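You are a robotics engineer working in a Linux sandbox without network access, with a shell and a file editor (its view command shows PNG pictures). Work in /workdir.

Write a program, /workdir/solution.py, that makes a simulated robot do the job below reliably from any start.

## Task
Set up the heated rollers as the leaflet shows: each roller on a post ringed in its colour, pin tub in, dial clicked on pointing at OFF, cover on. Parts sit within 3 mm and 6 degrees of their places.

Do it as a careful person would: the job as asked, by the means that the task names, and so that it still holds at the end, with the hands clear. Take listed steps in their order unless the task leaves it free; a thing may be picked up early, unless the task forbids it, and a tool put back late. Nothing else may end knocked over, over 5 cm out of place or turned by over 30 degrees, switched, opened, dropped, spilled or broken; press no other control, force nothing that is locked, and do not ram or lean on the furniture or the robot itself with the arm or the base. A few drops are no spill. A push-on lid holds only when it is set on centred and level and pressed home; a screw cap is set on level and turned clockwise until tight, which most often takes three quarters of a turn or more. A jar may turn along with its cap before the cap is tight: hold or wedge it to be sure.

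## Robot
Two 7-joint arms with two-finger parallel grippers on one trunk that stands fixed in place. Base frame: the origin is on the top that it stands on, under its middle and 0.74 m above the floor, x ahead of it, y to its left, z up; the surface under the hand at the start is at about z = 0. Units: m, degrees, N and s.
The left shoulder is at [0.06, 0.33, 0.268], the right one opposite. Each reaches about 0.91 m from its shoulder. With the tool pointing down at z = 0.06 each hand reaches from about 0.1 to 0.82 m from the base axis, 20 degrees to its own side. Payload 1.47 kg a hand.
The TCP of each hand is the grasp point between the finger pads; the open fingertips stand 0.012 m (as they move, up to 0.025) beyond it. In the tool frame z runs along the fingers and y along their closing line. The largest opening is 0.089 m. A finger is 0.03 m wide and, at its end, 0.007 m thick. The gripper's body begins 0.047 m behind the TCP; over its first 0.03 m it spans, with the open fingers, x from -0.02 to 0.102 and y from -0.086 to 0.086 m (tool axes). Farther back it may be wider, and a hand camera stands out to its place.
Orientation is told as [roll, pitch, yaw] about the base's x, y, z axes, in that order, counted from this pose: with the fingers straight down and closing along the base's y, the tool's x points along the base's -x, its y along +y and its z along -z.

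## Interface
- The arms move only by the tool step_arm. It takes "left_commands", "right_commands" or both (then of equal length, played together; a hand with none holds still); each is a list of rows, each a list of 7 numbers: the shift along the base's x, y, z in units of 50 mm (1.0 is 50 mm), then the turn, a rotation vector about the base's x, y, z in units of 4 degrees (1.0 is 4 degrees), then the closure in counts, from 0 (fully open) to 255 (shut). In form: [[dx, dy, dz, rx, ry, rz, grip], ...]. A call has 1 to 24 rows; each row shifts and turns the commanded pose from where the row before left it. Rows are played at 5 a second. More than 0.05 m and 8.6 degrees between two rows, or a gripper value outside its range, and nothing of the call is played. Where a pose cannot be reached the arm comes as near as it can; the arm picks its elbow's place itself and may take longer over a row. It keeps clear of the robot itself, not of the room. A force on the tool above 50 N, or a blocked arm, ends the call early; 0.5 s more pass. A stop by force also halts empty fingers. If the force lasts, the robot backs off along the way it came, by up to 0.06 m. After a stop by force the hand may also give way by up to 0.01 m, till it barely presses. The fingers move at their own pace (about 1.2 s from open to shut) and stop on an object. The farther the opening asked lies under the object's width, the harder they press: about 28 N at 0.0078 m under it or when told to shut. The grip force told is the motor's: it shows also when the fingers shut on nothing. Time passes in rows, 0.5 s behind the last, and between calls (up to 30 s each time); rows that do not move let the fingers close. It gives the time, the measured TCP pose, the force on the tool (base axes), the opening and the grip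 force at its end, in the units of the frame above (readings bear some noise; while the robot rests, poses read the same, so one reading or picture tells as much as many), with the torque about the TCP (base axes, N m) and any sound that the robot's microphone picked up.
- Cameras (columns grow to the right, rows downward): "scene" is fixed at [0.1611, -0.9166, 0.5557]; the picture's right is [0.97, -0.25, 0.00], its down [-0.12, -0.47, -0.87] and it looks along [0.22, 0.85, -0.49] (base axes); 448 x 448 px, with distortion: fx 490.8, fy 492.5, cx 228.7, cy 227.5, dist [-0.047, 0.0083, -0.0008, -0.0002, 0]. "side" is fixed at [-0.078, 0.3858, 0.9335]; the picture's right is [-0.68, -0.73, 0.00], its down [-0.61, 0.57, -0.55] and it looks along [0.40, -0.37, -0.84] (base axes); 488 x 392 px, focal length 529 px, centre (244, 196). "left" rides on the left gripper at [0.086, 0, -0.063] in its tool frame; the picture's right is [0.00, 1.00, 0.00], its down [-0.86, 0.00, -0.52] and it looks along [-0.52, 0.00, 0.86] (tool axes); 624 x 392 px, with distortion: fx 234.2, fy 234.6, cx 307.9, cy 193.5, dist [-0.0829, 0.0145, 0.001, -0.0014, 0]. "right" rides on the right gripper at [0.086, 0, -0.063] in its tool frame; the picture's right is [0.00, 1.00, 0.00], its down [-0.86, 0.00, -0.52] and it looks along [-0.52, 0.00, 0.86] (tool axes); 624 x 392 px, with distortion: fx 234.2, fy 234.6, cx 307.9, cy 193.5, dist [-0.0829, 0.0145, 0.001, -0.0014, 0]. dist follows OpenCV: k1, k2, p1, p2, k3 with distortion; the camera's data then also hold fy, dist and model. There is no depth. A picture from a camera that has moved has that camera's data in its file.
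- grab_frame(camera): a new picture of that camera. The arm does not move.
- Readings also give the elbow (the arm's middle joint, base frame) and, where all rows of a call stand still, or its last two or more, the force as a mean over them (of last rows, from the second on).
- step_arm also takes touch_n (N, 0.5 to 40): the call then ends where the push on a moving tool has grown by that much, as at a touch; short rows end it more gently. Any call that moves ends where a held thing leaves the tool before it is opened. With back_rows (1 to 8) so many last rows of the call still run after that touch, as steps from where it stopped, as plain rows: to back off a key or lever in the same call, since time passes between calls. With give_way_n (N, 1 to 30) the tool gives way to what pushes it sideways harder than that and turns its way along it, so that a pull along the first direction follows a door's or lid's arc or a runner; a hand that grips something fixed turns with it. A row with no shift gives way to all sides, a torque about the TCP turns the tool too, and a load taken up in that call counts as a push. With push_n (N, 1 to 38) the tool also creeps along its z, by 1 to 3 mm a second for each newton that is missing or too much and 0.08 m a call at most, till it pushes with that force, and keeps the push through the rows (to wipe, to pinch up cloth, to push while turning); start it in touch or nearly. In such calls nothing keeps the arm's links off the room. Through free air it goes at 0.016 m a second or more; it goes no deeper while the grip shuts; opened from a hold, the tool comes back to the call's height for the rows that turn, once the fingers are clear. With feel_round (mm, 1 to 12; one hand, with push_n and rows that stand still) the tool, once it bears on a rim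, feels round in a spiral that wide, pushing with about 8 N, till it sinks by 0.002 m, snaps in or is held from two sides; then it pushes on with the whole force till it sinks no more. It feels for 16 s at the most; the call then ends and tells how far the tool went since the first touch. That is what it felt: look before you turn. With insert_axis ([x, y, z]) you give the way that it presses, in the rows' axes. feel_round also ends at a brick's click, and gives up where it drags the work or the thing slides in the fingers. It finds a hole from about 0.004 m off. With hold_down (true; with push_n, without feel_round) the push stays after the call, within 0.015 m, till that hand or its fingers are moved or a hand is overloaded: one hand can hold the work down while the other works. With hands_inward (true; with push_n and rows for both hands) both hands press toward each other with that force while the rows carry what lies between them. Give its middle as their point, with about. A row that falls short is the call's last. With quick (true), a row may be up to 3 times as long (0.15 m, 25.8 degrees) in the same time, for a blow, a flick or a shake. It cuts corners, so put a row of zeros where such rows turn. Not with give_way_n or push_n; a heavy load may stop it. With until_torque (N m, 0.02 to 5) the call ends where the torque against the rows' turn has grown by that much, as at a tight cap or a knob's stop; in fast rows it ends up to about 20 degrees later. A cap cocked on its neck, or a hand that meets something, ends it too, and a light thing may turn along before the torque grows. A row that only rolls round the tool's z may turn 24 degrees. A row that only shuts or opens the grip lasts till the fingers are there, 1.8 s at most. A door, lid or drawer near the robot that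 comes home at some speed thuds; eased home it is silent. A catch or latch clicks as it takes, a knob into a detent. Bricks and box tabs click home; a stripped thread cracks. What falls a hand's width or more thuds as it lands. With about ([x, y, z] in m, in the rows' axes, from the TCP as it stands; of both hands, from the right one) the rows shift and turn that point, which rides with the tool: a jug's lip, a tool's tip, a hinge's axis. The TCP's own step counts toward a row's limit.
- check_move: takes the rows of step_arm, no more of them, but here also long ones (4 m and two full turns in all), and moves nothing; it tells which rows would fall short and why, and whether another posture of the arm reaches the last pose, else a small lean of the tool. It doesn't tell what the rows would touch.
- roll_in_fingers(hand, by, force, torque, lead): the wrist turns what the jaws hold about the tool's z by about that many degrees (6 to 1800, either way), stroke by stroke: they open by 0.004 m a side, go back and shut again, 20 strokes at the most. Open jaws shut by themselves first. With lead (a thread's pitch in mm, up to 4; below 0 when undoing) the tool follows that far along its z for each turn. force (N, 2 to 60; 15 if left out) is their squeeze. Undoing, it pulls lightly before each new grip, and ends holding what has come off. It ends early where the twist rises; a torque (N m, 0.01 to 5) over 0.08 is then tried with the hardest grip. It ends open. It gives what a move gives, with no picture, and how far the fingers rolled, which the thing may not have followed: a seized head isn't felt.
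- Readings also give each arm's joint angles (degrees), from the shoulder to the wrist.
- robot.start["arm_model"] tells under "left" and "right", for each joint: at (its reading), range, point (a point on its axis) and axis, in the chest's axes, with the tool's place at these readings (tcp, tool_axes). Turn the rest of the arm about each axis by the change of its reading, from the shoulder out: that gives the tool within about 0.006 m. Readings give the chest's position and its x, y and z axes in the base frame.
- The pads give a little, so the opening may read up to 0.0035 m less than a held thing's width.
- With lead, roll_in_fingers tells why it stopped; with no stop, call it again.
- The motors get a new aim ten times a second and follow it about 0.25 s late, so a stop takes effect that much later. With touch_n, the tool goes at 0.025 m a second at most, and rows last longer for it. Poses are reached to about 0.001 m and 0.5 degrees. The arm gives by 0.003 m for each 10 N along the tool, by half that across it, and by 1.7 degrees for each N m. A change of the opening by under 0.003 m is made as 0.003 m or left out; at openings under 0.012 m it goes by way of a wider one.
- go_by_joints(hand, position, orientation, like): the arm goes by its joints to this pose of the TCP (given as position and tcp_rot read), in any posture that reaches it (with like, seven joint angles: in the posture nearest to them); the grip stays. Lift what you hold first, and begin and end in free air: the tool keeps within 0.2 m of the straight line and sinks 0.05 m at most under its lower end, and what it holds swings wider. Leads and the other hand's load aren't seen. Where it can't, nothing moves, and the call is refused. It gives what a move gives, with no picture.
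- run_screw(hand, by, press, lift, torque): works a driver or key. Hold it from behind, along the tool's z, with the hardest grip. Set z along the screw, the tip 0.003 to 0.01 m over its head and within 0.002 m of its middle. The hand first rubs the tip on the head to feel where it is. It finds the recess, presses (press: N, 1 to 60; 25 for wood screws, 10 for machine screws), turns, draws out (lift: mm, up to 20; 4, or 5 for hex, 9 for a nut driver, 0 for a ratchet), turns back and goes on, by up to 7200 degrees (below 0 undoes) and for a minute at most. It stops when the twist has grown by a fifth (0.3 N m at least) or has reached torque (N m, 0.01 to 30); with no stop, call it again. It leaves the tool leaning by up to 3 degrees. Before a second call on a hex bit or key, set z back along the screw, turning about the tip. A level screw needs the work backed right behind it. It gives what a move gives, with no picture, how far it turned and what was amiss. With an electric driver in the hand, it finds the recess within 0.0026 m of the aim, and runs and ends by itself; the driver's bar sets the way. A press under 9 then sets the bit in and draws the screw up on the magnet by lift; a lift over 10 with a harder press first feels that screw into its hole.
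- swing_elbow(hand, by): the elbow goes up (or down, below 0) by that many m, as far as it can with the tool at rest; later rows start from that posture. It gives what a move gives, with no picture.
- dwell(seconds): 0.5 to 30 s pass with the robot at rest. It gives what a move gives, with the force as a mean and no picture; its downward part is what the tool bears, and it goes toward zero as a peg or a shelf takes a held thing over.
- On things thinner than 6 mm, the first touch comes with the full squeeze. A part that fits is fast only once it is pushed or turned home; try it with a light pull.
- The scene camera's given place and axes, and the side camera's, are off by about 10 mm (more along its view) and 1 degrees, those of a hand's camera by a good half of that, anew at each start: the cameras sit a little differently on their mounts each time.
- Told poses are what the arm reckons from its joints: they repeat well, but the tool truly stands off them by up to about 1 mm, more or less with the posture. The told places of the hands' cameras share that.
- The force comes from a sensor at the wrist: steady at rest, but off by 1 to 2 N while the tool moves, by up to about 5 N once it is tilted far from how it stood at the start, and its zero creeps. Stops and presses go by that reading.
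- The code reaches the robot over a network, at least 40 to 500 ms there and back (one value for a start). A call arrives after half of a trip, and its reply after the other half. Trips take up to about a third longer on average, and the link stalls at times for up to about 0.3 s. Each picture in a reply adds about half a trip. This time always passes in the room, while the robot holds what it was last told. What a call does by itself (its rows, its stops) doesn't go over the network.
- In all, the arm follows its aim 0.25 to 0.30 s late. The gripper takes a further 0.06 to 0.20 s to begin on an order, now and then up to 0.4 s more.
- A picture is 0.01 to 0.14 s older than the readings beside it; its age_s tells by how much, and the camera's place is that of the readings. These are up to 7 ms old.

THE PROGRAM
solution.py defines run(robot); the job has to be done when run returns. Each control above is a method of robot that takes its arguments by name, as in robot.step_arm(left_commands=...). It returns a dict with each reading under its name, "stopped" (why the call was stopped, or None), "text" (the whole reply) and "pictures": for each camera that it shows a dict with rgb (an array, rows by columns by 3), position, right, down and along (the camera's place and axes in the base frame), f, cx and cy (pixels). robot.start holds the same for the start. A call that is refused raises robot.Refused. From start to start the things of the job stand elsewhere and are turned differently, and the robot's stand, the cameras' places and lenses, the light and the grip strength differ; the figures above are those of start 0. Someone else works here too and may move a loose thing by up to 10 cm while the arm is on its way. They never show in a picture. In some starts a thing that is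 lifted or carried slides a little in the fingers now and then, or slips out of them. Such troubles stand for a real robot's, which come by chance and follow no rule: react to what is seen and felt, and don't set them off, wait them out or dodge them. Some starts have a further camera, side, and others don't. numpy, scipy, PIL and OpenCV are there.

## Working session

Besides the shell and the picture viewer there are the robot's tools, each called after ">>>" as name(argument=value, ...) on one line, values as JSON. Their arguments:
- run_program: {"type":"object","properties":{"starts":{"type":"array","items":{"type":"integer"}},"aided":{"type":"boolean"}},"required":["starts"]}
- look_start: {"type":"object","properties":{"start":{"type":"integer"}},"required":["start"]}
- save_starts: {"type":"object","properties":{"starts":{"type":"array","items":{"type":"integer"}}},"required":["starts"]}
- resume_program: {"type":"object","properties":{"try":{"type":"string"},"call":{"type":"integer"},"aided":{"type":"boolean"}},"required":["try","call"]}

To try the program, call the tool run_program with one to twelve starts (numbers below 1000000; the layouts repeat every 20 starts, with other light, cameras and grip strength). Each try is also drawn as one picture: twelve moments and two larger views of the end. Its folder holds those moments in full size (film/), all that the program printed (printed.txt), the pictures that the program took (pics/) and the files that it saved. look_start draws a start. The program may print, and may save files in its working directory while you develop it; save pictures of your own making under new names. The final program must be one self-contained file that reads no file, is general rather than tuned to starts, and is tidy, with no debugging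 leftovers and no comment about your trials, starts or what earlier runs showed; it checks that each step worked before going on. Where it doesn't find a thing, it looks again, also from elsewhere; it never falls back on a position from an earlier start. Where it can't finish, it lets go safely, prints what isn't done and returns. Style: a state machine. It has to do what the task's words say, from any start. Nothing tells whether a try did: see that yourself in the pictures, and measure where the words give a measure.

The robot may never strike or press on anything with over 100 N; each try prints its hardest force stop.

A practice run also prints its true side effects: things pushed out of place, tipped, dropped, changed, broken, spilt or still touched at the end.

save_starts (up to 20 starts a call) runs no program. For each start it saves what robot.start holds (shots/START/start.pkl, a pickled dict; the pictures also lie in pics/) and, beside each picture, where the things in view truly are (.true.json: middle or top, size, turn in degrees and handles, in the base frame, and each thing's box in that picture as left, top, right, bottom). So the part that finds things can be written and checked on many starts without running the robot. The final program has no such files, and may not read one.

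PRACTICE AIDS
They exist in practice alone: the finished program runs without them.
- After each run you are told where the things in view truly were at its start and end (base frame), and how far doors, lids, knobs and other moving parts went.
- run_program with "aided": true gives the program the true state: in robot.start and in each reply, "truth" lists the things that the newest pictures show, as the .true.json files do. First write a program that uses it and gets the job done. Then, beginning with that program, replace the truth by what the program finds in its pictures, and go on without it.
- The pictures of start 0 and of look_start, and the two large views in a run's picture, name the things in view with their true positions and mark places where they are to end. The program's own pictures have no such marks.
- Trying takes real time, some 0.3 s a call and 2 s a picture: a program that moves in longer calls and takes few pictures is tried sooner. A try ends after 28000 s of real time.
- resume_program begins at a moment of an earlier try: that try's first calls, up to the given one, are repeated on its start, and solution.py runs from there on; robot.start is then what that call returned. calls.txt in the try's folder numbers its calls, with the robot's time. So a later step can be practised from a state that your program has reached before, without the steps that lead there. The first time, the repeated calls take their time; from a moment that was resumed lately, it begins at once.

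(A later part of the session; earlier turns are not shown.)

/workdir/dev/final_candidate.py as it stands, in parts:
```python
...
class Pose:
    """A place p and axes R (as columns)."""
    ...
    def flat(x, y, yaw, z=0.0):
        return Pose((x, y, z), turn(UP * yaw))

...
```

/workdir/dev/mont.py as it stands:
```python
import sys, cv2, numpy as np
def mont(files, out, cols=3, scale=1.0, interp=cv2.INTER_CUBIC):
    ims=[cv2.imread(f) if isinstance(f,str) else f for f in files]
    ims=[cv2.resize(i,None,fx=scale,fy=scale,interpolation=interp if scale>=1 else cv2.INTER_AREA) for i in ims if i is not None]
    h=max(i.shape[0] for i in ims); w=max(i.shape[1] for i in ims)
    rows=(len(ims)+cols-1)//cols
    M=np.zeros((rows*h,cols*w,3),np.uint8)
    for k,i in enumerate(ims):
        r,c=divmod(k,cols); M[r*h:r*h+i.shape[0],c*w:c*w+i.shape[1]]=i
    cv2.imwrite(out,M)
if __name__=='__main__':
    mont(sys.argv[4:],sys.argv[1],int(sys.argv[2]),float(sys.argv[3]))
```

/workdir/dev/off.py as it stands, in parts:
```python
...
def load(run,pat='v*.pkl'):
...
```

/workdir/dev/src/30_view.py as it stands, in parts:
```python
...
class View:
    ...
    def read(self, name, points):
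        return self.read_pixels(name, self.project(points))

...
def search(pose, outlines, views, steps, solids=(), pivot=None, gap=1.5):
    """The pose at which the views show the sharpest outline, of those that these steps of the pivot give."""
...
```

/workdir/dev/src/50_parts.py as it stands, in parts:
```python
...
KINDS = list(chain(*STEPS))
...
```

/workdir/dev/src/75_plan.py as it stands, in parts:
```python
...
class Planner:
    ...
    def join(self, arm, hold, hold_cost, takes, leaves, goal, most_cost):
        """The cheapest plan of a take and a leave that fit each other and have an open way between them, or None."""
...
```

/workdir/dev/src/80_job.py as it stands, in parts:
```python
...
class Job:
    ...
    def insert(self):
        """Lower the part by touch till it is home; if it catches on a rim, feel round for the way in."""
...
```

View /workdir/runs/028_start1171/film.png

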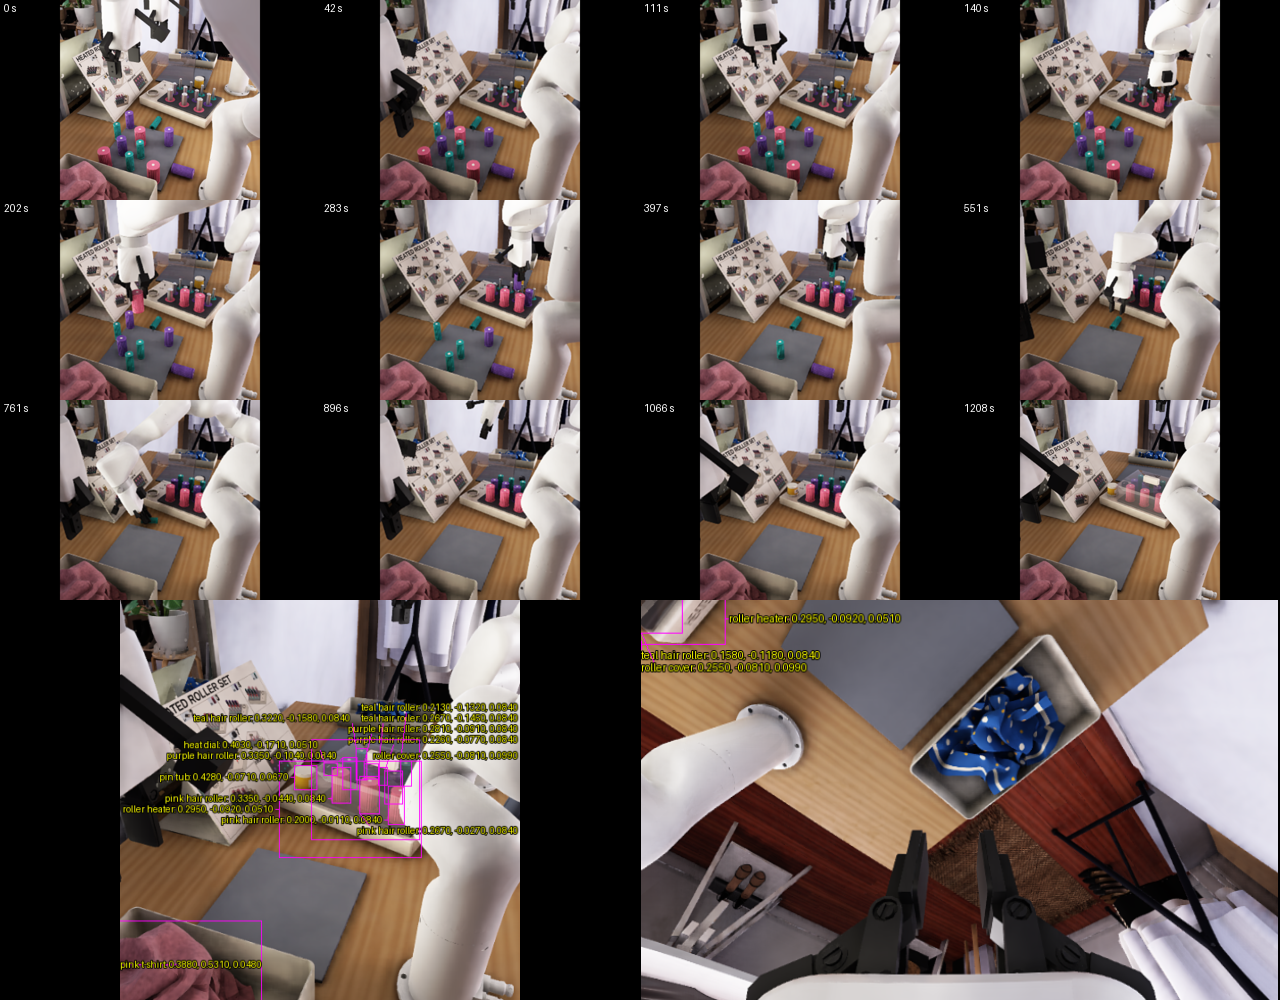

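```bash
cd /workdir/dev; cat > endcheck.py <<'E'
from off import *
def check(name,h,pink,purple,teal,tub,cover,dial):
    H=Pose.flat(h[0]/1000,h[1]/1000,np.radians(h[2]))
    got={'pink roller':pink,'purple roller':purple,'teal roller':teal,'pin tub':[tub],'dial':[dial[:2]],'cover':[cover[:2]]}
    def errs(H):
        return {k.name:[min(np.linalg.norm((H@s).p[:2]*1000-np.array(g)) for g in got[k.name]) for s in k.seats] for k in KINDS}
    # the told yaw is rounded to a degree: take the best within that rounding
    best=min((errs(Pose.flat(h[0]/1000,h[1]/1000,np.radians(h[2]+d))) for d in np.linspace(-.5,.5,11)),key=lambda e:sum(np.sum(np.square(v)) for v in e.values()))
    print(name,' '.join('%s %.1f'%(k[:4],max(v)) for k,v in best.items()),'| dial',(dial[2]-h[2]+180)%360-180,'cover',(cover[2]-h[2]+90)%180-90)
if __name__=='__main__':
  check(1000,(275,-77,-144),[(399,-57),(285,-139),(342,-98)],[(330,-35),(239,-100),(376,-2),(286,-68)],[(253,-22),(344,43),(207,-55),(298,11)],(205,-192),(310,-52,36),(145,-109,-144))
  check(1021,(343,-88,-87),[(394,27),(401,-113),(397,-42)],[(344,-130),(335,39),(338,-18),(341,-74)],[(282,-20),(279,36),(288,-133),(285,-77)],(402,-209),(341,-47,-87),(300,-214,-87))
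  check(1042,(283,-63,167),[(379,-143),(311,-127),(243,-112)],[(406,-89),(351,-76),(297,-64),(243,-52)],[(418,-35),(255,3),(310,-10),(364,-22)],(149,-85),(325,-73,-13),(173,14,167))
  check(1063,(262,-155,-4),[(153,-91),(224,-96),(293,-100)],[(191,-153),(304,-159),(136,-149),(247,-156)],[(188,-208),(300,-215),(133,-205),(245,-212)],(388,-110),(221,-152,-4),(382,-212,-4))
  check(1085,(282,-145,-7),[(248,-84),(179,-75),(317,-93)],[(268,-146),(324,-153),(212,-138),(157,-131)],[(150,-186),(261,-201),(206,-194),(317,-208)],(413,-110),(242,-139,-7),(399,-211,-8))
  check(1106,(326,-76,79),[(263,-107),(250,-176),(276,-37)],[(336,-36),(304,-200),(314,-145),(326,-91)],[(370,-156),(391,-46),(380,-101),(359,-210)],(299,55),(319,-119,-101),(399,36,79))
  check(1127,(256,40,-89),[(312,12),(312,82),(311,152)],[(253,110),(252,166),(254,54),(254,-3)],[(199,-3),(198,53),(197,166),(198,110)],(310,-84),(255,81,-89),(207,-84,-90))
  check(1149,(297,-96,-165),[(351,-140),(284,-158),(419,-122)],[(255,-105),(309,-90),(364,-76),(419,-62)],[(404,-8),(295,-36),(242,-50),(350,-22)],(190,-177),(338,-85,14),(164,-79,-167))
  check(1171,(295,-92,-14),[(200,-11),(335,-44),(267,-27)],[(172,-63),(226,-77),(335,-104),(281,-91)],[(267,-145),(213,-132),(158,-118),(322,-158)],(428,-71),(255,-81,-14),(403,-171,-12))
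  check(1193,(282,-67,3),[(236,-14),(307,-10),(167,-18)],[(324,-67),(212,-73),(268,-70),(156,-76)],[(326,-123),(159,-132),(271,-125),(215,-129)],(402,-9),(241,-69,3),(408,-110,3))
  check(1216,(296,22,-83),[(346,71),(355,2),(338,140)],[(285,92),(292,36),(279,147),(299,-20)],[(242,-27),(223,140),(230,85),(236,29)],(363,-94),(291,63,-83),(261,-107,-84))
  check(1237,(285,18,-96),[(345,54),(337,-16),(353,123)],[(278,-24),(297,143),(285,32),(291,87)],[(241,149),(235,94),(223,-17),(229,38)],(324,-112),(289,59,-96),(222,-100,-96))
E
OMP_NUM_THREADS=1 python endcheck.py
python - <<'E'
import glob,cv2
from mont import mont
ims=[]
for d in sorted(glob.glob('/workdir/runs/028_*')):
    P=sorted(glob.glob(d+'/pics/*.png'),key=lambda f:int(f.split('/')[-1].split('_')[0]))
    im=cv2.imread(P[-2])[60:330,140:480]; im=cv2.resize(im,None,fx=1.2,fy=1.2,interpolation=cv2.INTER_CUBIC)
    cv2.putText(im,d[-4:],(5,20),0,0.7,(0,255,0),2); ims.append(im)
mont(ims,'/tmp/m.png',4)
E
```

```text
1000 pink 0.6 purp 1.3 teal 1.0 pin  1.1 dial 1.3 cove 0.5 | dial 0 cover 0
1021 pink 0.8 purp 1.0 teal 1.0 pin  1.2 dial 1.0 cove 1.5 | dial 0 cover 0
1042 pink 1.0 purp 1.5 teal 1.3 pin  2.7 dial 1.5 cove 0.7 | dial 0 cover 0
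1063 pink 1.2 purp 0.9 teal 1.0 pin  0.6 dial 0.5 cove 1.5 | dial 0 cover 0
1085 pink 1.4 purp 1.3 teal 1.5 pin  2.4 dial 1.6 cove 2.2 | dial -1 cover 0
1106 pink 1.4 purp 0.9 teal 1.2 pin  0.9 dial 0.9 cove 1.6 | dial 0 cover 0
1127 pink 1.2 purp 1.5 teal 1.1 pin  1.7 dial 0.6 cove 1.6 | dial -1 cover 0
1149 pink 1.3 purp 1.6 teal 1.4 pin  1.1 dial 1.4 cove 0.3 | dial -2 cover -1
1171 pink 0.8 purp 0.8 teal 0.7 pin  1.1 dial 1.1 cove 1.5 | dial 2 cover 0
1193 pink 0.8 purp 0.6 teal 0.8 pin  0.8 dial 0.4 cove 1.5 | dial 0 cover 0
1216 pink 0.5 purp 0.6 teal 1.7 pin  0.5 dial 0.9 cove 1.2 | dial -1 cover 0
1237 pink 0.9 purp 1.4 teal 1.0 pin  2.2 dial 1.1 cove 1.4 | dial 0 cover 0
```

View /tmp/m.png

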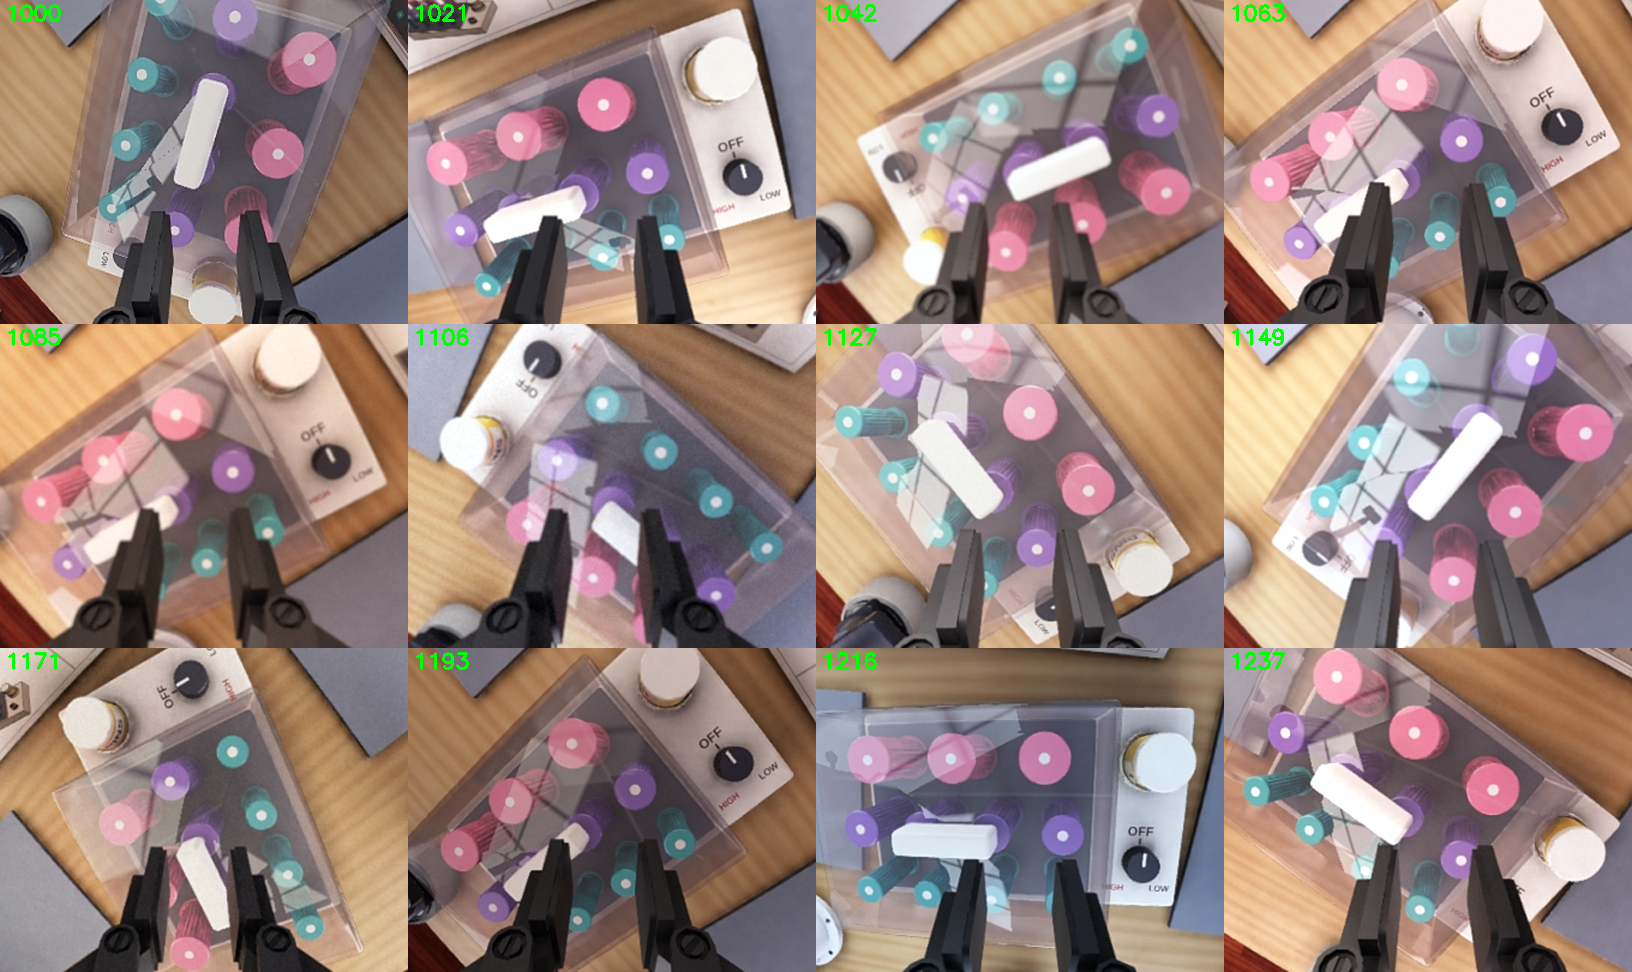

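```bash
cd /workdir/dev; cat > t69.py <<'E'
import re
src=open('endcheck.py').read()
from off import *
R=[]
def check(name,h,pink,purple,teal,tub,cover,dial):
    H=Pose.flat(h[0]/1000,h[1]/1000,np.radians(h[2]))
    got={'pink roller':pink,'purple roller':purple,'teal roller':teal,'pin tub':[tub],'dial':[dial[:2]],'cover':[cover[:2]]}
    A,B=[],[]
    for k in KINDS:
        for s in k.seats:
            g=min(got[k.name],key=lambda g:np.linalg.norm((H@s).p[:2]*1000-np.array(g))); A.append(s.p[:2]*1000); B.append(g)
    A,B=np.array(A),np.array(B,float); use=[i for i in range(14) if i not in(11,13)]
    a,b=A[use]-A[use].mean(0),B[use]-B[use].mean(0); th=np.arctan2((a[:,0]*b[:,1]-a[:,1]*b[:,0]).sum(),(a*b).sum())
    M=np.array([[np.cos(th),-np.sin(th)],[np.sin(th),np.cos(th)]]); t=B[use].mean(0)-M@A[use].mean(0)
    r=(B-t)@M-A; R.append(r)
    print(name,'yaw %.2f'%np.degrees(th),'centre off',((np.array(h[:2])-t)@M).round(1),'tub',r[11].round(1),'dial',r[12].round(1),'cover',r[13].round(1),'rollers max %.1f'%np.linalg.norm(r[:11],axis=1).max())
exec('\n'.join(l.strip() for l in src.split('\n') if l.startswith('  check(')))
print(np.mean(R,0).round(1))
E
OMP_NUM_THREADS=1 python t69.py; cd ../runs/028_start1171; awk '$2>880 && $2<1130' calls.txt | awk '{printf "%s:%s:%s ",$1,$2,substr($4,1,2)}'; echo; ls pics | grep png | sort -n | tail -75 | tr '\n' ' '; cat pics/829_right.json | head -c 600
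```

```text
1000 yaw -144.29 centre off [-0.7 -0.3] tub [0.3 0.2] dial [ 0.6 -0.2] cover [-1.2 -0.1] rollers max 0.9
1021 yaw -87.02 centre off [-0.1 -0.6] tub [ 0.8 -0. ] dial [ 0.5 -0.1] cover [ 1.4 -0.5] rollers max 0.8
1042 yaw 167.03 centre off [-0.8 -0.1] tub [ 1.9 -0.5] dial [ 0.7 -0.4] cover [-1.4  0.3] rollers max 0.9
1063 yaw -3.47 centre off [-0.2 -0.4] tub [-0.2  0.1] dial [-0.  -0.1] cover [1.1 0.1] rollers max 1.0
1085 yaw -7.43 centre off [-1.   0.2] tub [ 1.4 -0.2] dial [ 0.6 -0.2] cover [1.1 1. ] rollers max 0.8
1106 yaw 79.04 centre off [-0.4  0.1] tub [ 0.1 -0.5] dial [ 0.5 -0.3] cover [-1.4 -1.2] rollers max 1.1
1127 yaw -89.53 centre off [-0.7  0. ] tub [0.7 1. ] dial [-0.1 -0. ] cover [ 0.8 -0.6] rollers max 1.0
1149 yaw -165.38 centre off [-0.9  0.1] tub [ 0.1 -0.5] dial [0.5 0.1] cover [-0.8 -0.2] rollers max 1.0
1171 yaw -13.93 centre off [-0.3  0.1] tub [0.8 0.5] dial [ 0.6 -0.6] cover [0.8 1.1] rollers max 0.7
1193 yaw 3.18 centre off [-0.2  0.2] tub [-0.1 -0.6] dial [0.2 0.3] cover [1.3 0.5] rollers max 0.9
1216 yaw -83.08 centre off [-0.2  0.3] tub [-0.   0.9] dial [0.6 0. ] cover [1.  0.3] rollers max 1.3
1237 yaw -96.28 centre off [-0.7 -0. ] tub [1.2 0.9] dial [0.5 0.2] cover [ 0.6 -0.6] rollers max 0.7
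[[ 0.1  0.1]
 [-0.2  0. ]
 [-0.   0.2]
 [-0.1 -0. ]
 [-0.1 -0.1]
 [-0.1 -0.1]
 [ 0.2 -0.1]
 [ 0.   0.1]
 [-0.2 -0. ]
 [ 0.1  0. ]
 [-0.   0. ]
 [ 0.6  0.1]
 [ 0.4 -0.1]
 [ 0.3 -0. ]]
561:880.1:go 562:881.0:st 563:881.1:gr 564:883.4:go 565:884.2:st 566:884.3:gr 567:887.5:go 568:888.4:st 569:888.5:gr 570:891.5:go 571:892.3:st 572:892.4:gr 573:895.9:go 574:896.7:st 575:896.8:gr 576:899.5:go 577:901.1:st 578:901.2:gr 579:903.7:go 580:904.6:st 581:904.6:gr 582:910.0:go 583:910.9:st 584:910.9:gr 585:913.1:go 586:915.0:go 587:915.9:st 588:916.0:gr 589:918.6:go 590:919.5:st 591:919.6:gr 592:923.0:go 593:923.8:st 594:923.9:gr 595:929.3:go 596:930.1:st 597:930.2:gr 598:953.0:go 599:953.9:st 600:956.7:go 601:956.8:ch 602:958.5:st 603:959.3:st 604:959.4:gr 605:960.4:st 606:963.6:st 607:965.4:st 608:967.0:st 609:968.7:st 610:971.9:go 611:972.0:ch 612:973.9:st 613:974.7:st 614:974.8:gr 615:976.8:st 616:977.6:st 617:977.7:gr 618:978.8:st 619:981.5:st 620:982.5:st 621:983.4:st 622:984.4:st 623:986.1:st 624:987.2:st 625:988.1:st 626:988.2:gr 627:991.3:st 628:995.3:go 629:995.5:ch 630:997.0:st 631:997.8:st 632:997.9:gr 633:999.3:st 634:1000.1:st 635:1001.8:st 636:1002.9:st 637:1005.2:go 638:1006.0:st 639:1006.1:gr 640:1011.6:go 641:1012.5:st 642:1012.6:gr 643:1014.0:go 644:1014.9:st 645:1015.0:gr 646:1018.5:go 647:1019.3:st 648:1019.4:gr 649:1021.9:go 650:1022.8:st 651:1022.9:gr 652:1027.2:go 653:1028.1:st 654:1028.2:gr 655:1030.0:go 656:1030.9:st 657:1031.0:gr 658:1032.5:go 659:1033.4:st 660:1033.5:gr 661:1036.5:go 662:1037.3:st 663:1037.4:gr 664:1038.9:go 665:1040.9:go 666:1041.7:st 667:1041.8:gr 668:1044.5:go 669:1045.4:st 670:1045.5:gr 671:1048.0:go 672:1048.9:st 673:1049.0:gr 674:1051.9:go 675:1052.8:st 676:1052.8:gr 677:1066.0:go 678:1067.0:st 679:1068.6:go 680:1068.7:ch 681:1070.1:st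 682:1071.0:st 683:1071.1:gr 684:1072.1:st 685:1075.3:st 686:1076.8:st 687:1078.4:st 688:1079.9:st 689:1082.0:go 690:1082.0:ch 691:1083.1:st 692:1084.0:st 693:1084.0:gr 694:1085.9:st 695:1086.7:st 696:1086.8:gr 697:1087.9:st 698:1090.5:st 699:1091.5:st 700:1092.4:st 701:1094.1:st 702:1095.9:st 703:1096.9:st 704:1097.8:st 705:1097.8:gr 706:1099.0:st 707:1102.3:st 708:1103.6:st 709:1104.4:st 710:1105.7:st 711:1107.3:st 712:1108.4:st 713:1109.2:st 714:1109.3:gr 715:1110.5:st 716:1112.2:st 717:1114.0:st 718:1117.9:st 719:1118.9:st 720:1120.6:st 721:1122.3:st 722:1123.3:st 723:1124.2:st 724:1124.2:gr 725:1126.9:go 726:1127.8:st 727:1127.9:gr 
474_right.png 485_right.png 488_right.png 491_right.png 495_right.png 498_right.png 501_right.png 504_right.png 507_right.png 510_right.png 514_left.png 517_left.png 520_left.png 524_left.png 527_left.png 535_right.png 547_right.png 550_right.png 558_right.png 564_right.png 575_right.png 578_right.png 593_right.png 600_right.png 608_right.png 611_right.png 614_right.png 617_right.png 620_right.png 624_right.png 627_right.png 630_right.png 633_right.png 637_left.png 640_left.png 643_left.png 646_left.png 654_right.png 664_right.png 667_right.png 676_right.png 682_right.png 690_right.png 693_right.png 696_right.png 699_right.png 702_right.png 705_right.png 708_right.png 711_right.png 714_right.png 718_left.png 721_left.png 724_left.png 727_left.png 735_right.png 745_right.png 748_right.png 757_right.png 766_right.png 777_right.png 780_right.png 783_right.png 786_right.png 789_right.png 792_right.png 798_right.png 808_right.png 811_right.png 820_right.png 823_right.png 826_right.png 829_right.png 832_right.png 835_right.png {"position": [0.3621, -0.0648, 0.3304], "right": [0.767, -0.63, -0.1221], "down": [-0.6023, -0.7724, 0.2015], "along":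 [-0.2212, -0.081, -0.9719], "f": 234.2, "cx": 307.9, "cy": 193.5, "fy": 234.6, "dist": [-0.0829, 0.0145, 0.001, -0.0014, 0], "model": "radial", "age_s": 0.03}
```

```bash
cd /workdir/runs/028_start1171; awk '$2>740 && $2<882' calls.txt | awk '{printf "%s:%s:%s ",$1,$2,substr($4,1,2)}'; echo; python - <<'E'
import sys,glob,cv2,json
sys.path.insert(0,'/workdir/dev')
from mont import mont
ims=[]
for n in (535,547,550,558,564,575,578,593,600,654,664,667,676,682,735,745):
    f=glob.glob('pics/%d_*.png'%n)[0]; im=cv2.imread(f)[:,60:560].copy(); cv2.putText(im,str(n),(5,25),0,0.9,(0,255,0),2); ims.append(im)
    print(n,json.load(open(f[:-3]+'json'))['position'])
mont(ims,'/tmp/m.png',4,0.8)
E
```

```text
480:742.8:go 481:743.7:st 482:743.8:gr 483:748.5:go 484:749.3:st 485:751.0:go 486:752.8:go 487:752.9:ch 488:754.6:st 489:755.4:st 490:755.5:gr 491:756.5:st 492:759.7:st 493:761.2:st 494:762.8:st 495:764.5:st 496:768.4:go 497:769.9:go 498:770.0:ch 499:771.2:st 500:772.1:st 501:772.2:gr 502:773.5:st 503:774.4:st 504:774.5:gr 505:775.6:st 506:778.5:st 507:782.6:st 508:783.8:st 509:785.5:st 510:786.3:st 511:787.2:st 512:787.2:gr 513:791.2:st 514:793.9:go 515:794.0:ch 516:795.5:st 517:796.3:st 518:796.4:gr 519:797.4:st 520:800.7:st 521:802.7:st 522:804.3:st 523:805.8:st 524:808.7:go 525:808.8:ch 526:810.8:st 527:811.7:st 528:811.8:gr 529:813.7:st 530:814.5:st 531:814.6:gr 532:815.7:st 533:818.4:st 534:819.2:st 535:836.5:st 536:837.9:st 537:839.1:st 538:840.8:st 539:841.7:st 540:842.7:st 541:849.9:go 542:849.9:ch 543:851.6:st 544:852.4:st 545:852.5:gr 546:855.3:st 547:857.6:st 548:859.6:go 549:859.7:ch 550:861.4:st 551:862.2:st 552:862.3:gr 553:864.0:st 554:867.6:st 555:868.6:st 556:871.1:st 557:872.6:st 558:875.1:go 559:876.0:st 560:876.0:gr 561:880.1:go 562:881.0:st 563:881.1:gr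 
535 [0.5004, 0.1202, 0.0946]
547 [0.1275, -0.1169, 0.2852]
550 [0.1256, -0.1173, 0.267]
558 [0.1263, -0.117, 0.2868]
564 [0.2066, -0.3243, 0.1925]
575 [0.4122, -0.1301, 0.26]
578 [0.413, -0.1311, 0.1956]
593 [0.1056, -0.4237, 0.185]
600 [0.1474, -0.4187, 0.1955]
654 [0.153, -0.413, 0.1992]
664 [0.3905, -0.0582, 0.2776]
667 [0.3906, -0.0606, 0.2125]
676 [0.3927, -0.0611, 0.2813]
682 [0.342, -0.4157, 0.1282]
735 [0.1889, -0.364, 0.1729]
745 [0.388, -0.2309, 0.242]
```

View /tmp/m.png

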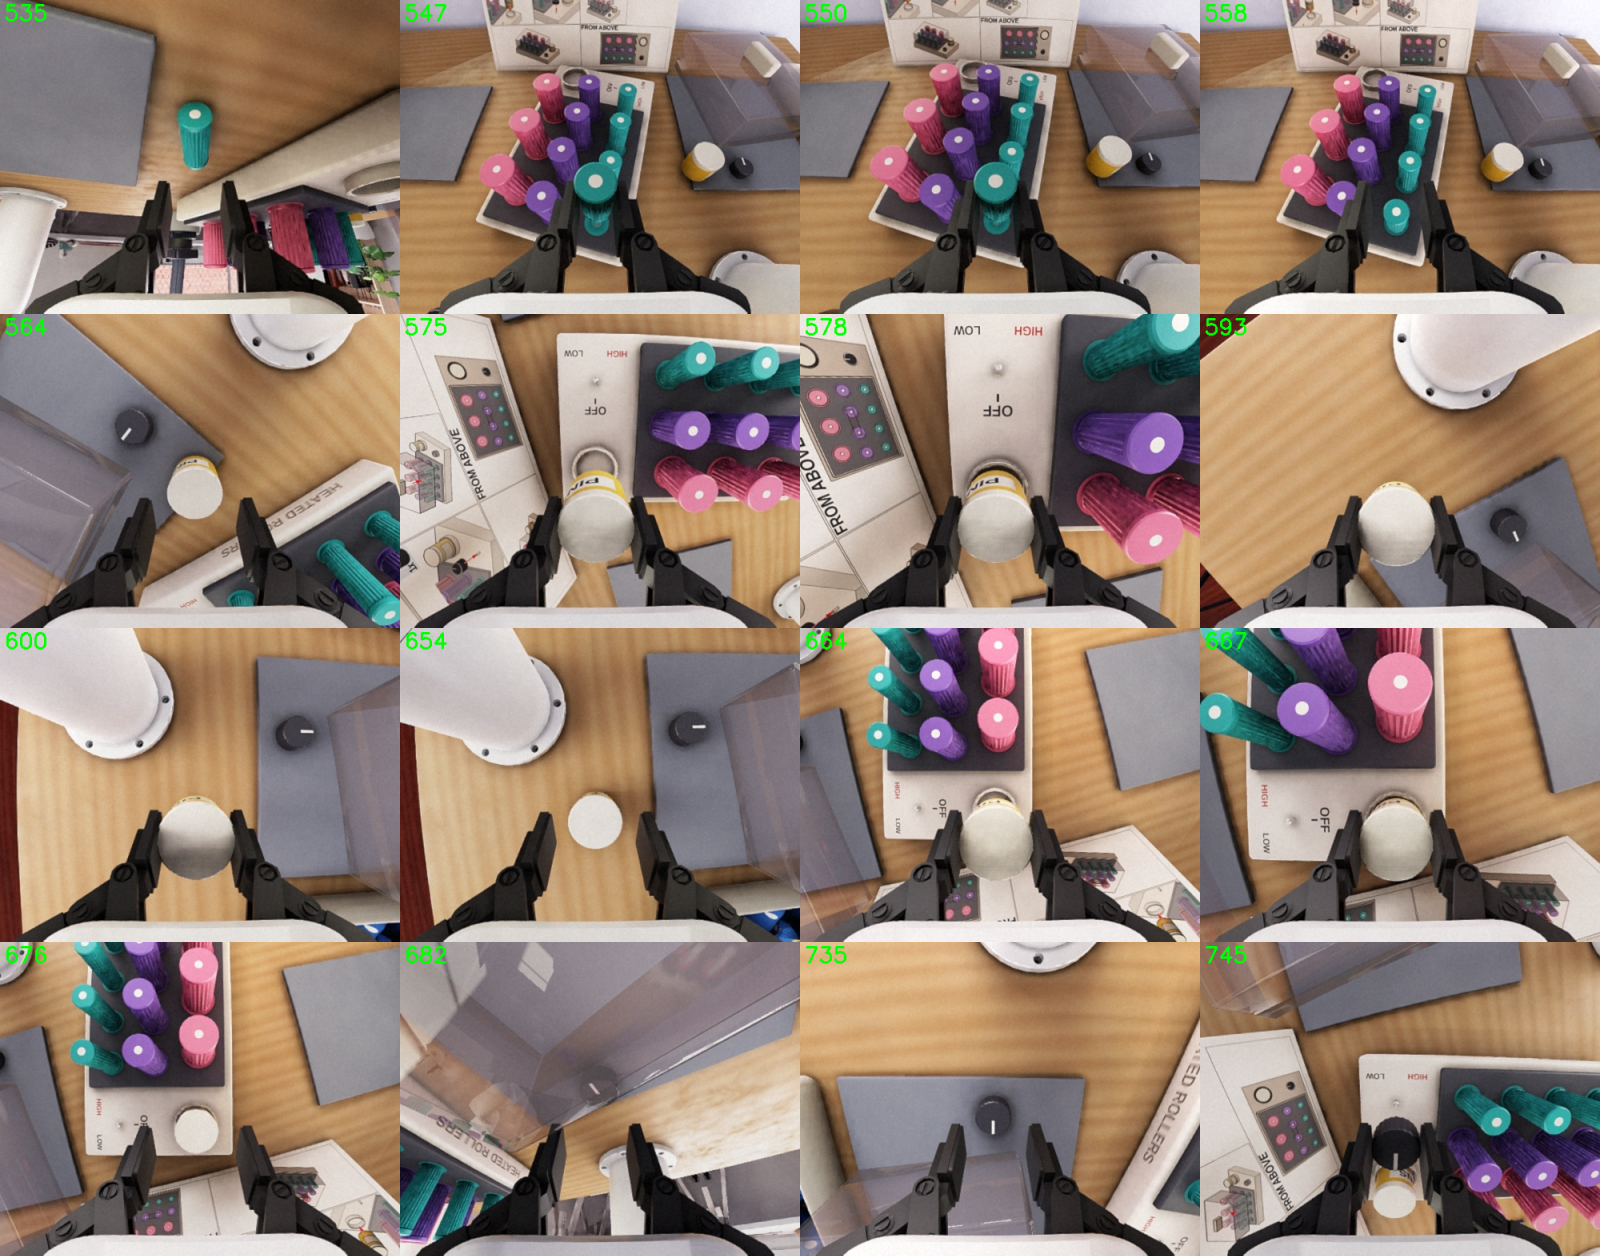

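```bash
cd /workdir; cp solution.py dev/final_028.py; cat > solution.py <<'E'
import numpy as np
def run(robot):
    def show(tag,r): print(tag,r.get('right_position'),r.get('right_tcp_rot'),r.get('right_joint angles'),r.get('right_elbow'),r.get('right_contact_force'),r.get('stopped'))
    show('start',robot.start); print(robot.start.get('left_position'),robot.start.get('left_joint angles'))
    print(robot.check_move(right_commands=[[0,0,-0.1,0,0,0,255]]*5)['text'])
    r=robot.step_arm(right_commands=[[0,0,-0.03,0,0,0,255]]*10,touch_n=12); show('feel',r); print(r['text'])
    print(robot.check_move(right_commands=[[0,0,0.1,0,0,0,255]]*5)['text'])
    r=robot.step_arm(right_commands=[[0,0,0.08,0,0,0,255]]*4); show('up',r); print(r['text'])
E
```

```text
(no output)
```

>>> resume_program(try="028_start1171", call=532)

```text
start 1171: the program ran to its end; ended at 820 s after 4 calls; force stops 0; side effects: pin tub is still touched; picture: runs/029_start1171/film.png
truly, at the start (base frame, m): roller heater middle [0.295, -0.092, 0.051], turned -14.0 degrees; pink hair roller middle [0.422, 0.35, 0.042], turned -90.0 degrees; pink hair roller middle [0.36, 0.218, 0.042], turned -73.0 degrees; pink hair roller middle [0.258, 0.35, 0.042], turned -90.0 degrees; purple hair roller middle [0.398, 0.281, 0.042], turned -120.0 degrees; purple hair roller middle [0.44, 0.142, 0.042], turned 90.0 degrees; purple hair roller middle [0.183, 0.291, 0.016], turned 88.0 degrees; purple hair roller middle [0.265, 0.184, 0.042], turned -86.0 degrees; teal hair roller middle [0.45, 0.22, 0.042], turned -118.0 degrees; teal hair roller middle [0.342, 0.335, 0.042], turned -99.0 degrees; teal hair roller middle [0.351, 0.09, 0.012], turned -3.0 degrees; teal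 hair roller middle [0.333, 0.276, 0.042], turned -138.0 degrees; pin tub middle [0.254, -0.286, 0.033], turned -11.0 degrees; roller cover middle [0.429, -0.414, 0.065], turned 9.0 degrees; heat dial middle [0.252, -0.367, 0.017], turned -91.0 degrees; roller set leaflet middle [0.61, -0.075, 0.133], turned -90.0 degrees
truly, at the end (base frame, m): roller heater middle [0.295, -0.092, 0.051], turned -14.0 degrees; pink hair roller middle [0.2, -0.011, 0.084], turned -97.0 degrees; pink hair roller middle [0.335, -0.044, 0.084], turned -112.0 degrees; pink hair roller middle [0.267, -0.027, 0.084], turned -164.0 degrees; purple hair roller middle [0.172, -0.063, 0.084], turned 176.0 degrees; purple hair roller middle [0.226, -0.077, 0.084], turned 14.0 degrees; purple hair roller middle [0.335, -0.104, 0.084], turned 28.0 degrees; purple hair roller middle [0.281, -0.091, 0.084], turned -158.0 degrees; teal hair roller middle [0.267, -0.145, 0.084], turned 173.0 degrees; teal hair roller middle [0.213, -0.132, 0.084], turned 118.0 degrees; teal hair roller middle [0.158, -0.118, 0.084], turned 55.0 degrees; teal hair roller middle [0.322, -0.158, 0.084], turned 130.0 degrees; pin tub middle [0.428, -0.069, 0.082], turned 24.0 degrees; roller cover middle [0.429, -0.414, 0.065], turned 9.0 degrees; heat dial middle [0.252, -0.367, 0.017], turned -91.0 degrees; roller set leaflet middle [0.61, -0.075, 0.133], turned -90.0 degrees
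start [0.4303, -0.0629, 0.1055] [0.1, 19.8, 75.9] [40.6, 18.6, 0.3, 112.8, -12.4, 65.5, 151.9] [0.1689, -0.2371, 0.529] [0.2, 0.4, 0.0] None
[0.3298, 0.5505, 0.3601] [-36.2, -24.8, -2.4, 119.3, -1.0, 85.5, -128.2]
every row is in reach
feel [0.4302, -0.0633, 0.0929] [0.3, 19.7, 75.9] [40.5, 19.7, 0.3, 113.5, -12.3, 63.8, 152.0] [0.1732, -0.234, 0.526] [-1.2, -3.6, 5.9] None
clock: 818.4
left_position: [0.3297, 0.5507, 0.3601]
left_tcp_rot: [-0.1, 0.0, 90.1]
left_contact_force: [-0.7, -0.6, 0.2]
left_wrist_torque: [0.09, -0.12, 0.0]
left_gripper_width: 0.0422
left_grasp_force: 0.1
left_joint angles: [-36.2, -24.8, -2.4, 119.2, -1.0, 85.5, -128.2]
left_elbow: [-0.002, 0.2869, 0.5558]
right_position: [0.4302, -0.0633, 0.0929]
right_tcp_rot: [0.3, 19.7, 75.9]
right_contact_force: [-1.2, -3.6, 5.9]
right_wrist_torque: [-0.11, 0.04, 0.02]
right_gripper_width: 0.0467
right_grasp_force: 27.3
right_joint angles: [40.5, 19.7, 0.3, 113.5, -12.3, 63.8, 152.0]
right_elbow: [0.1732, -0.234, 0.526]
right joints allow a turn about the tool's z of: [30.0, -360.0]
chest position: [-0.0001, -0.0001, 0.268]
chest axes: [[1.0, 0.0, 0.0001], [0.0, 1.0, 0.0], [-0.0001, 0.0, 1.0]]
every row is in reach
up [0.4299, -0.0629, 0.1059] [0.3, 19.5, 76.0] [40.5, 18.4, 0.4, 113.0, -12.0, 65.4, 151.6] [0.168, -0.237, 0.5299] [0.2, 0.4, -0.3] None
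clock: 820.0
left_position: [0.3297, 0.5507, 0.3601]
left_tcp_rot: [-0.1, 0.0, 90.1]
left_contact_force: [-0.6, -0.7, 0.0]
left_wrist_torque: [0.1, -0.1, 0.0]
left_gripper_width: 0.0422
left_grasp_force: 0.1
left_joint angles: [-36.2, -24.8, -2.4, 119.2, -1.0, 85.5, -128.2]
left_elbow: [-0.002, 0.2869, 0.5558]
right_position: [0.4299, -0.0629, 0.1059]
right_tcp_rot: [0.3, 19.5, 76.0]
right_contact_force: [0.2, 0.4, -0.3]
right_wrist_torque: [-0.06, 0.02, -0.02]
right_gripper_width: 0.0467
right_grasp_force: 27.6
right_joint angles: [40.5, 18.4, 0.4, 113.0, -12.0, 65.4, 151.6]
right_elbow: [0.168, -0.237, 0.5299]
right joints allow a turn about the tool's z of: [20.0, -360.0]
chest position: [-0.0001, -0.0001, 0.268]
chest axes: [[1.0, 0.0, 0.0], [0.0, 1.0, 0.0], [0.0, 0.0, 1.0]]
```

```bash
cd /workdir; cp dev/final_028.py solution.py; cd dev; python - <<'E'
import glob,re,collections,numpy as np
H=collections.defaultdict(list)
for f in sorted(glob.glob('/workdir/runs/02[2-7]_start*/log.txt')):
    kind=None; first=False
    for l in open(f):
        m=re.search(r'PLAN (\w+)',l)
        if m: kind=m[1] if m[1] in('pin','dial','cover') else 'roller'
        if 'STATE insert' in l: first=True
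        m=re.search(r'\] height (\S+)',l)
        if m:
            if first: H[kind].append([round(float(m[1])*1000,1)]); first=False
            else: H[kind][-1].append(round(float(m[1])*1000,1))
for k,v in H.items():
    a=np.array([x[0] for x in v]); print(k,len(v),np.percentile(a,[0,5,50,90]).round(1),[x for x in v if x[0]>2.5])
E
```

```text
roller 483 [-1.8 -0.8  0.2  0.8] [[9.4], [6.6], [46.4, -0.2], [22.1, -0.3], [20.8, 0.2], [78.1, 0.2]]
pin 43 [-1.  -0.2  0.5  2.1] [[6.4, 5.7], [5.0, 3.3], [9.1, 0.7]]
dial 41 [0.6 1.2 2.  9.6] [[9.3, 1.0], [9.1, 0.9], [9.6, 1.4], [9.3, 1.9], [9.6, 1.4], [9.3, 1.2], [9.5, 1.8], [9.1, 1.6], [9.6, 0.8], [9.4, 0.4], [4.1, 1.6], [8.7, 2.6], [9.8, 2.2], [12.0, 2.4], [9.4, 1.6], [3.4]]
cover 45 [-1.  -0.5  0.2  3.8] [[3.2], [4.2, 4.5], [4.4, 3.3], [8.7, 7.9], [7.5, 6.7], [6.8, 5.7]]
```

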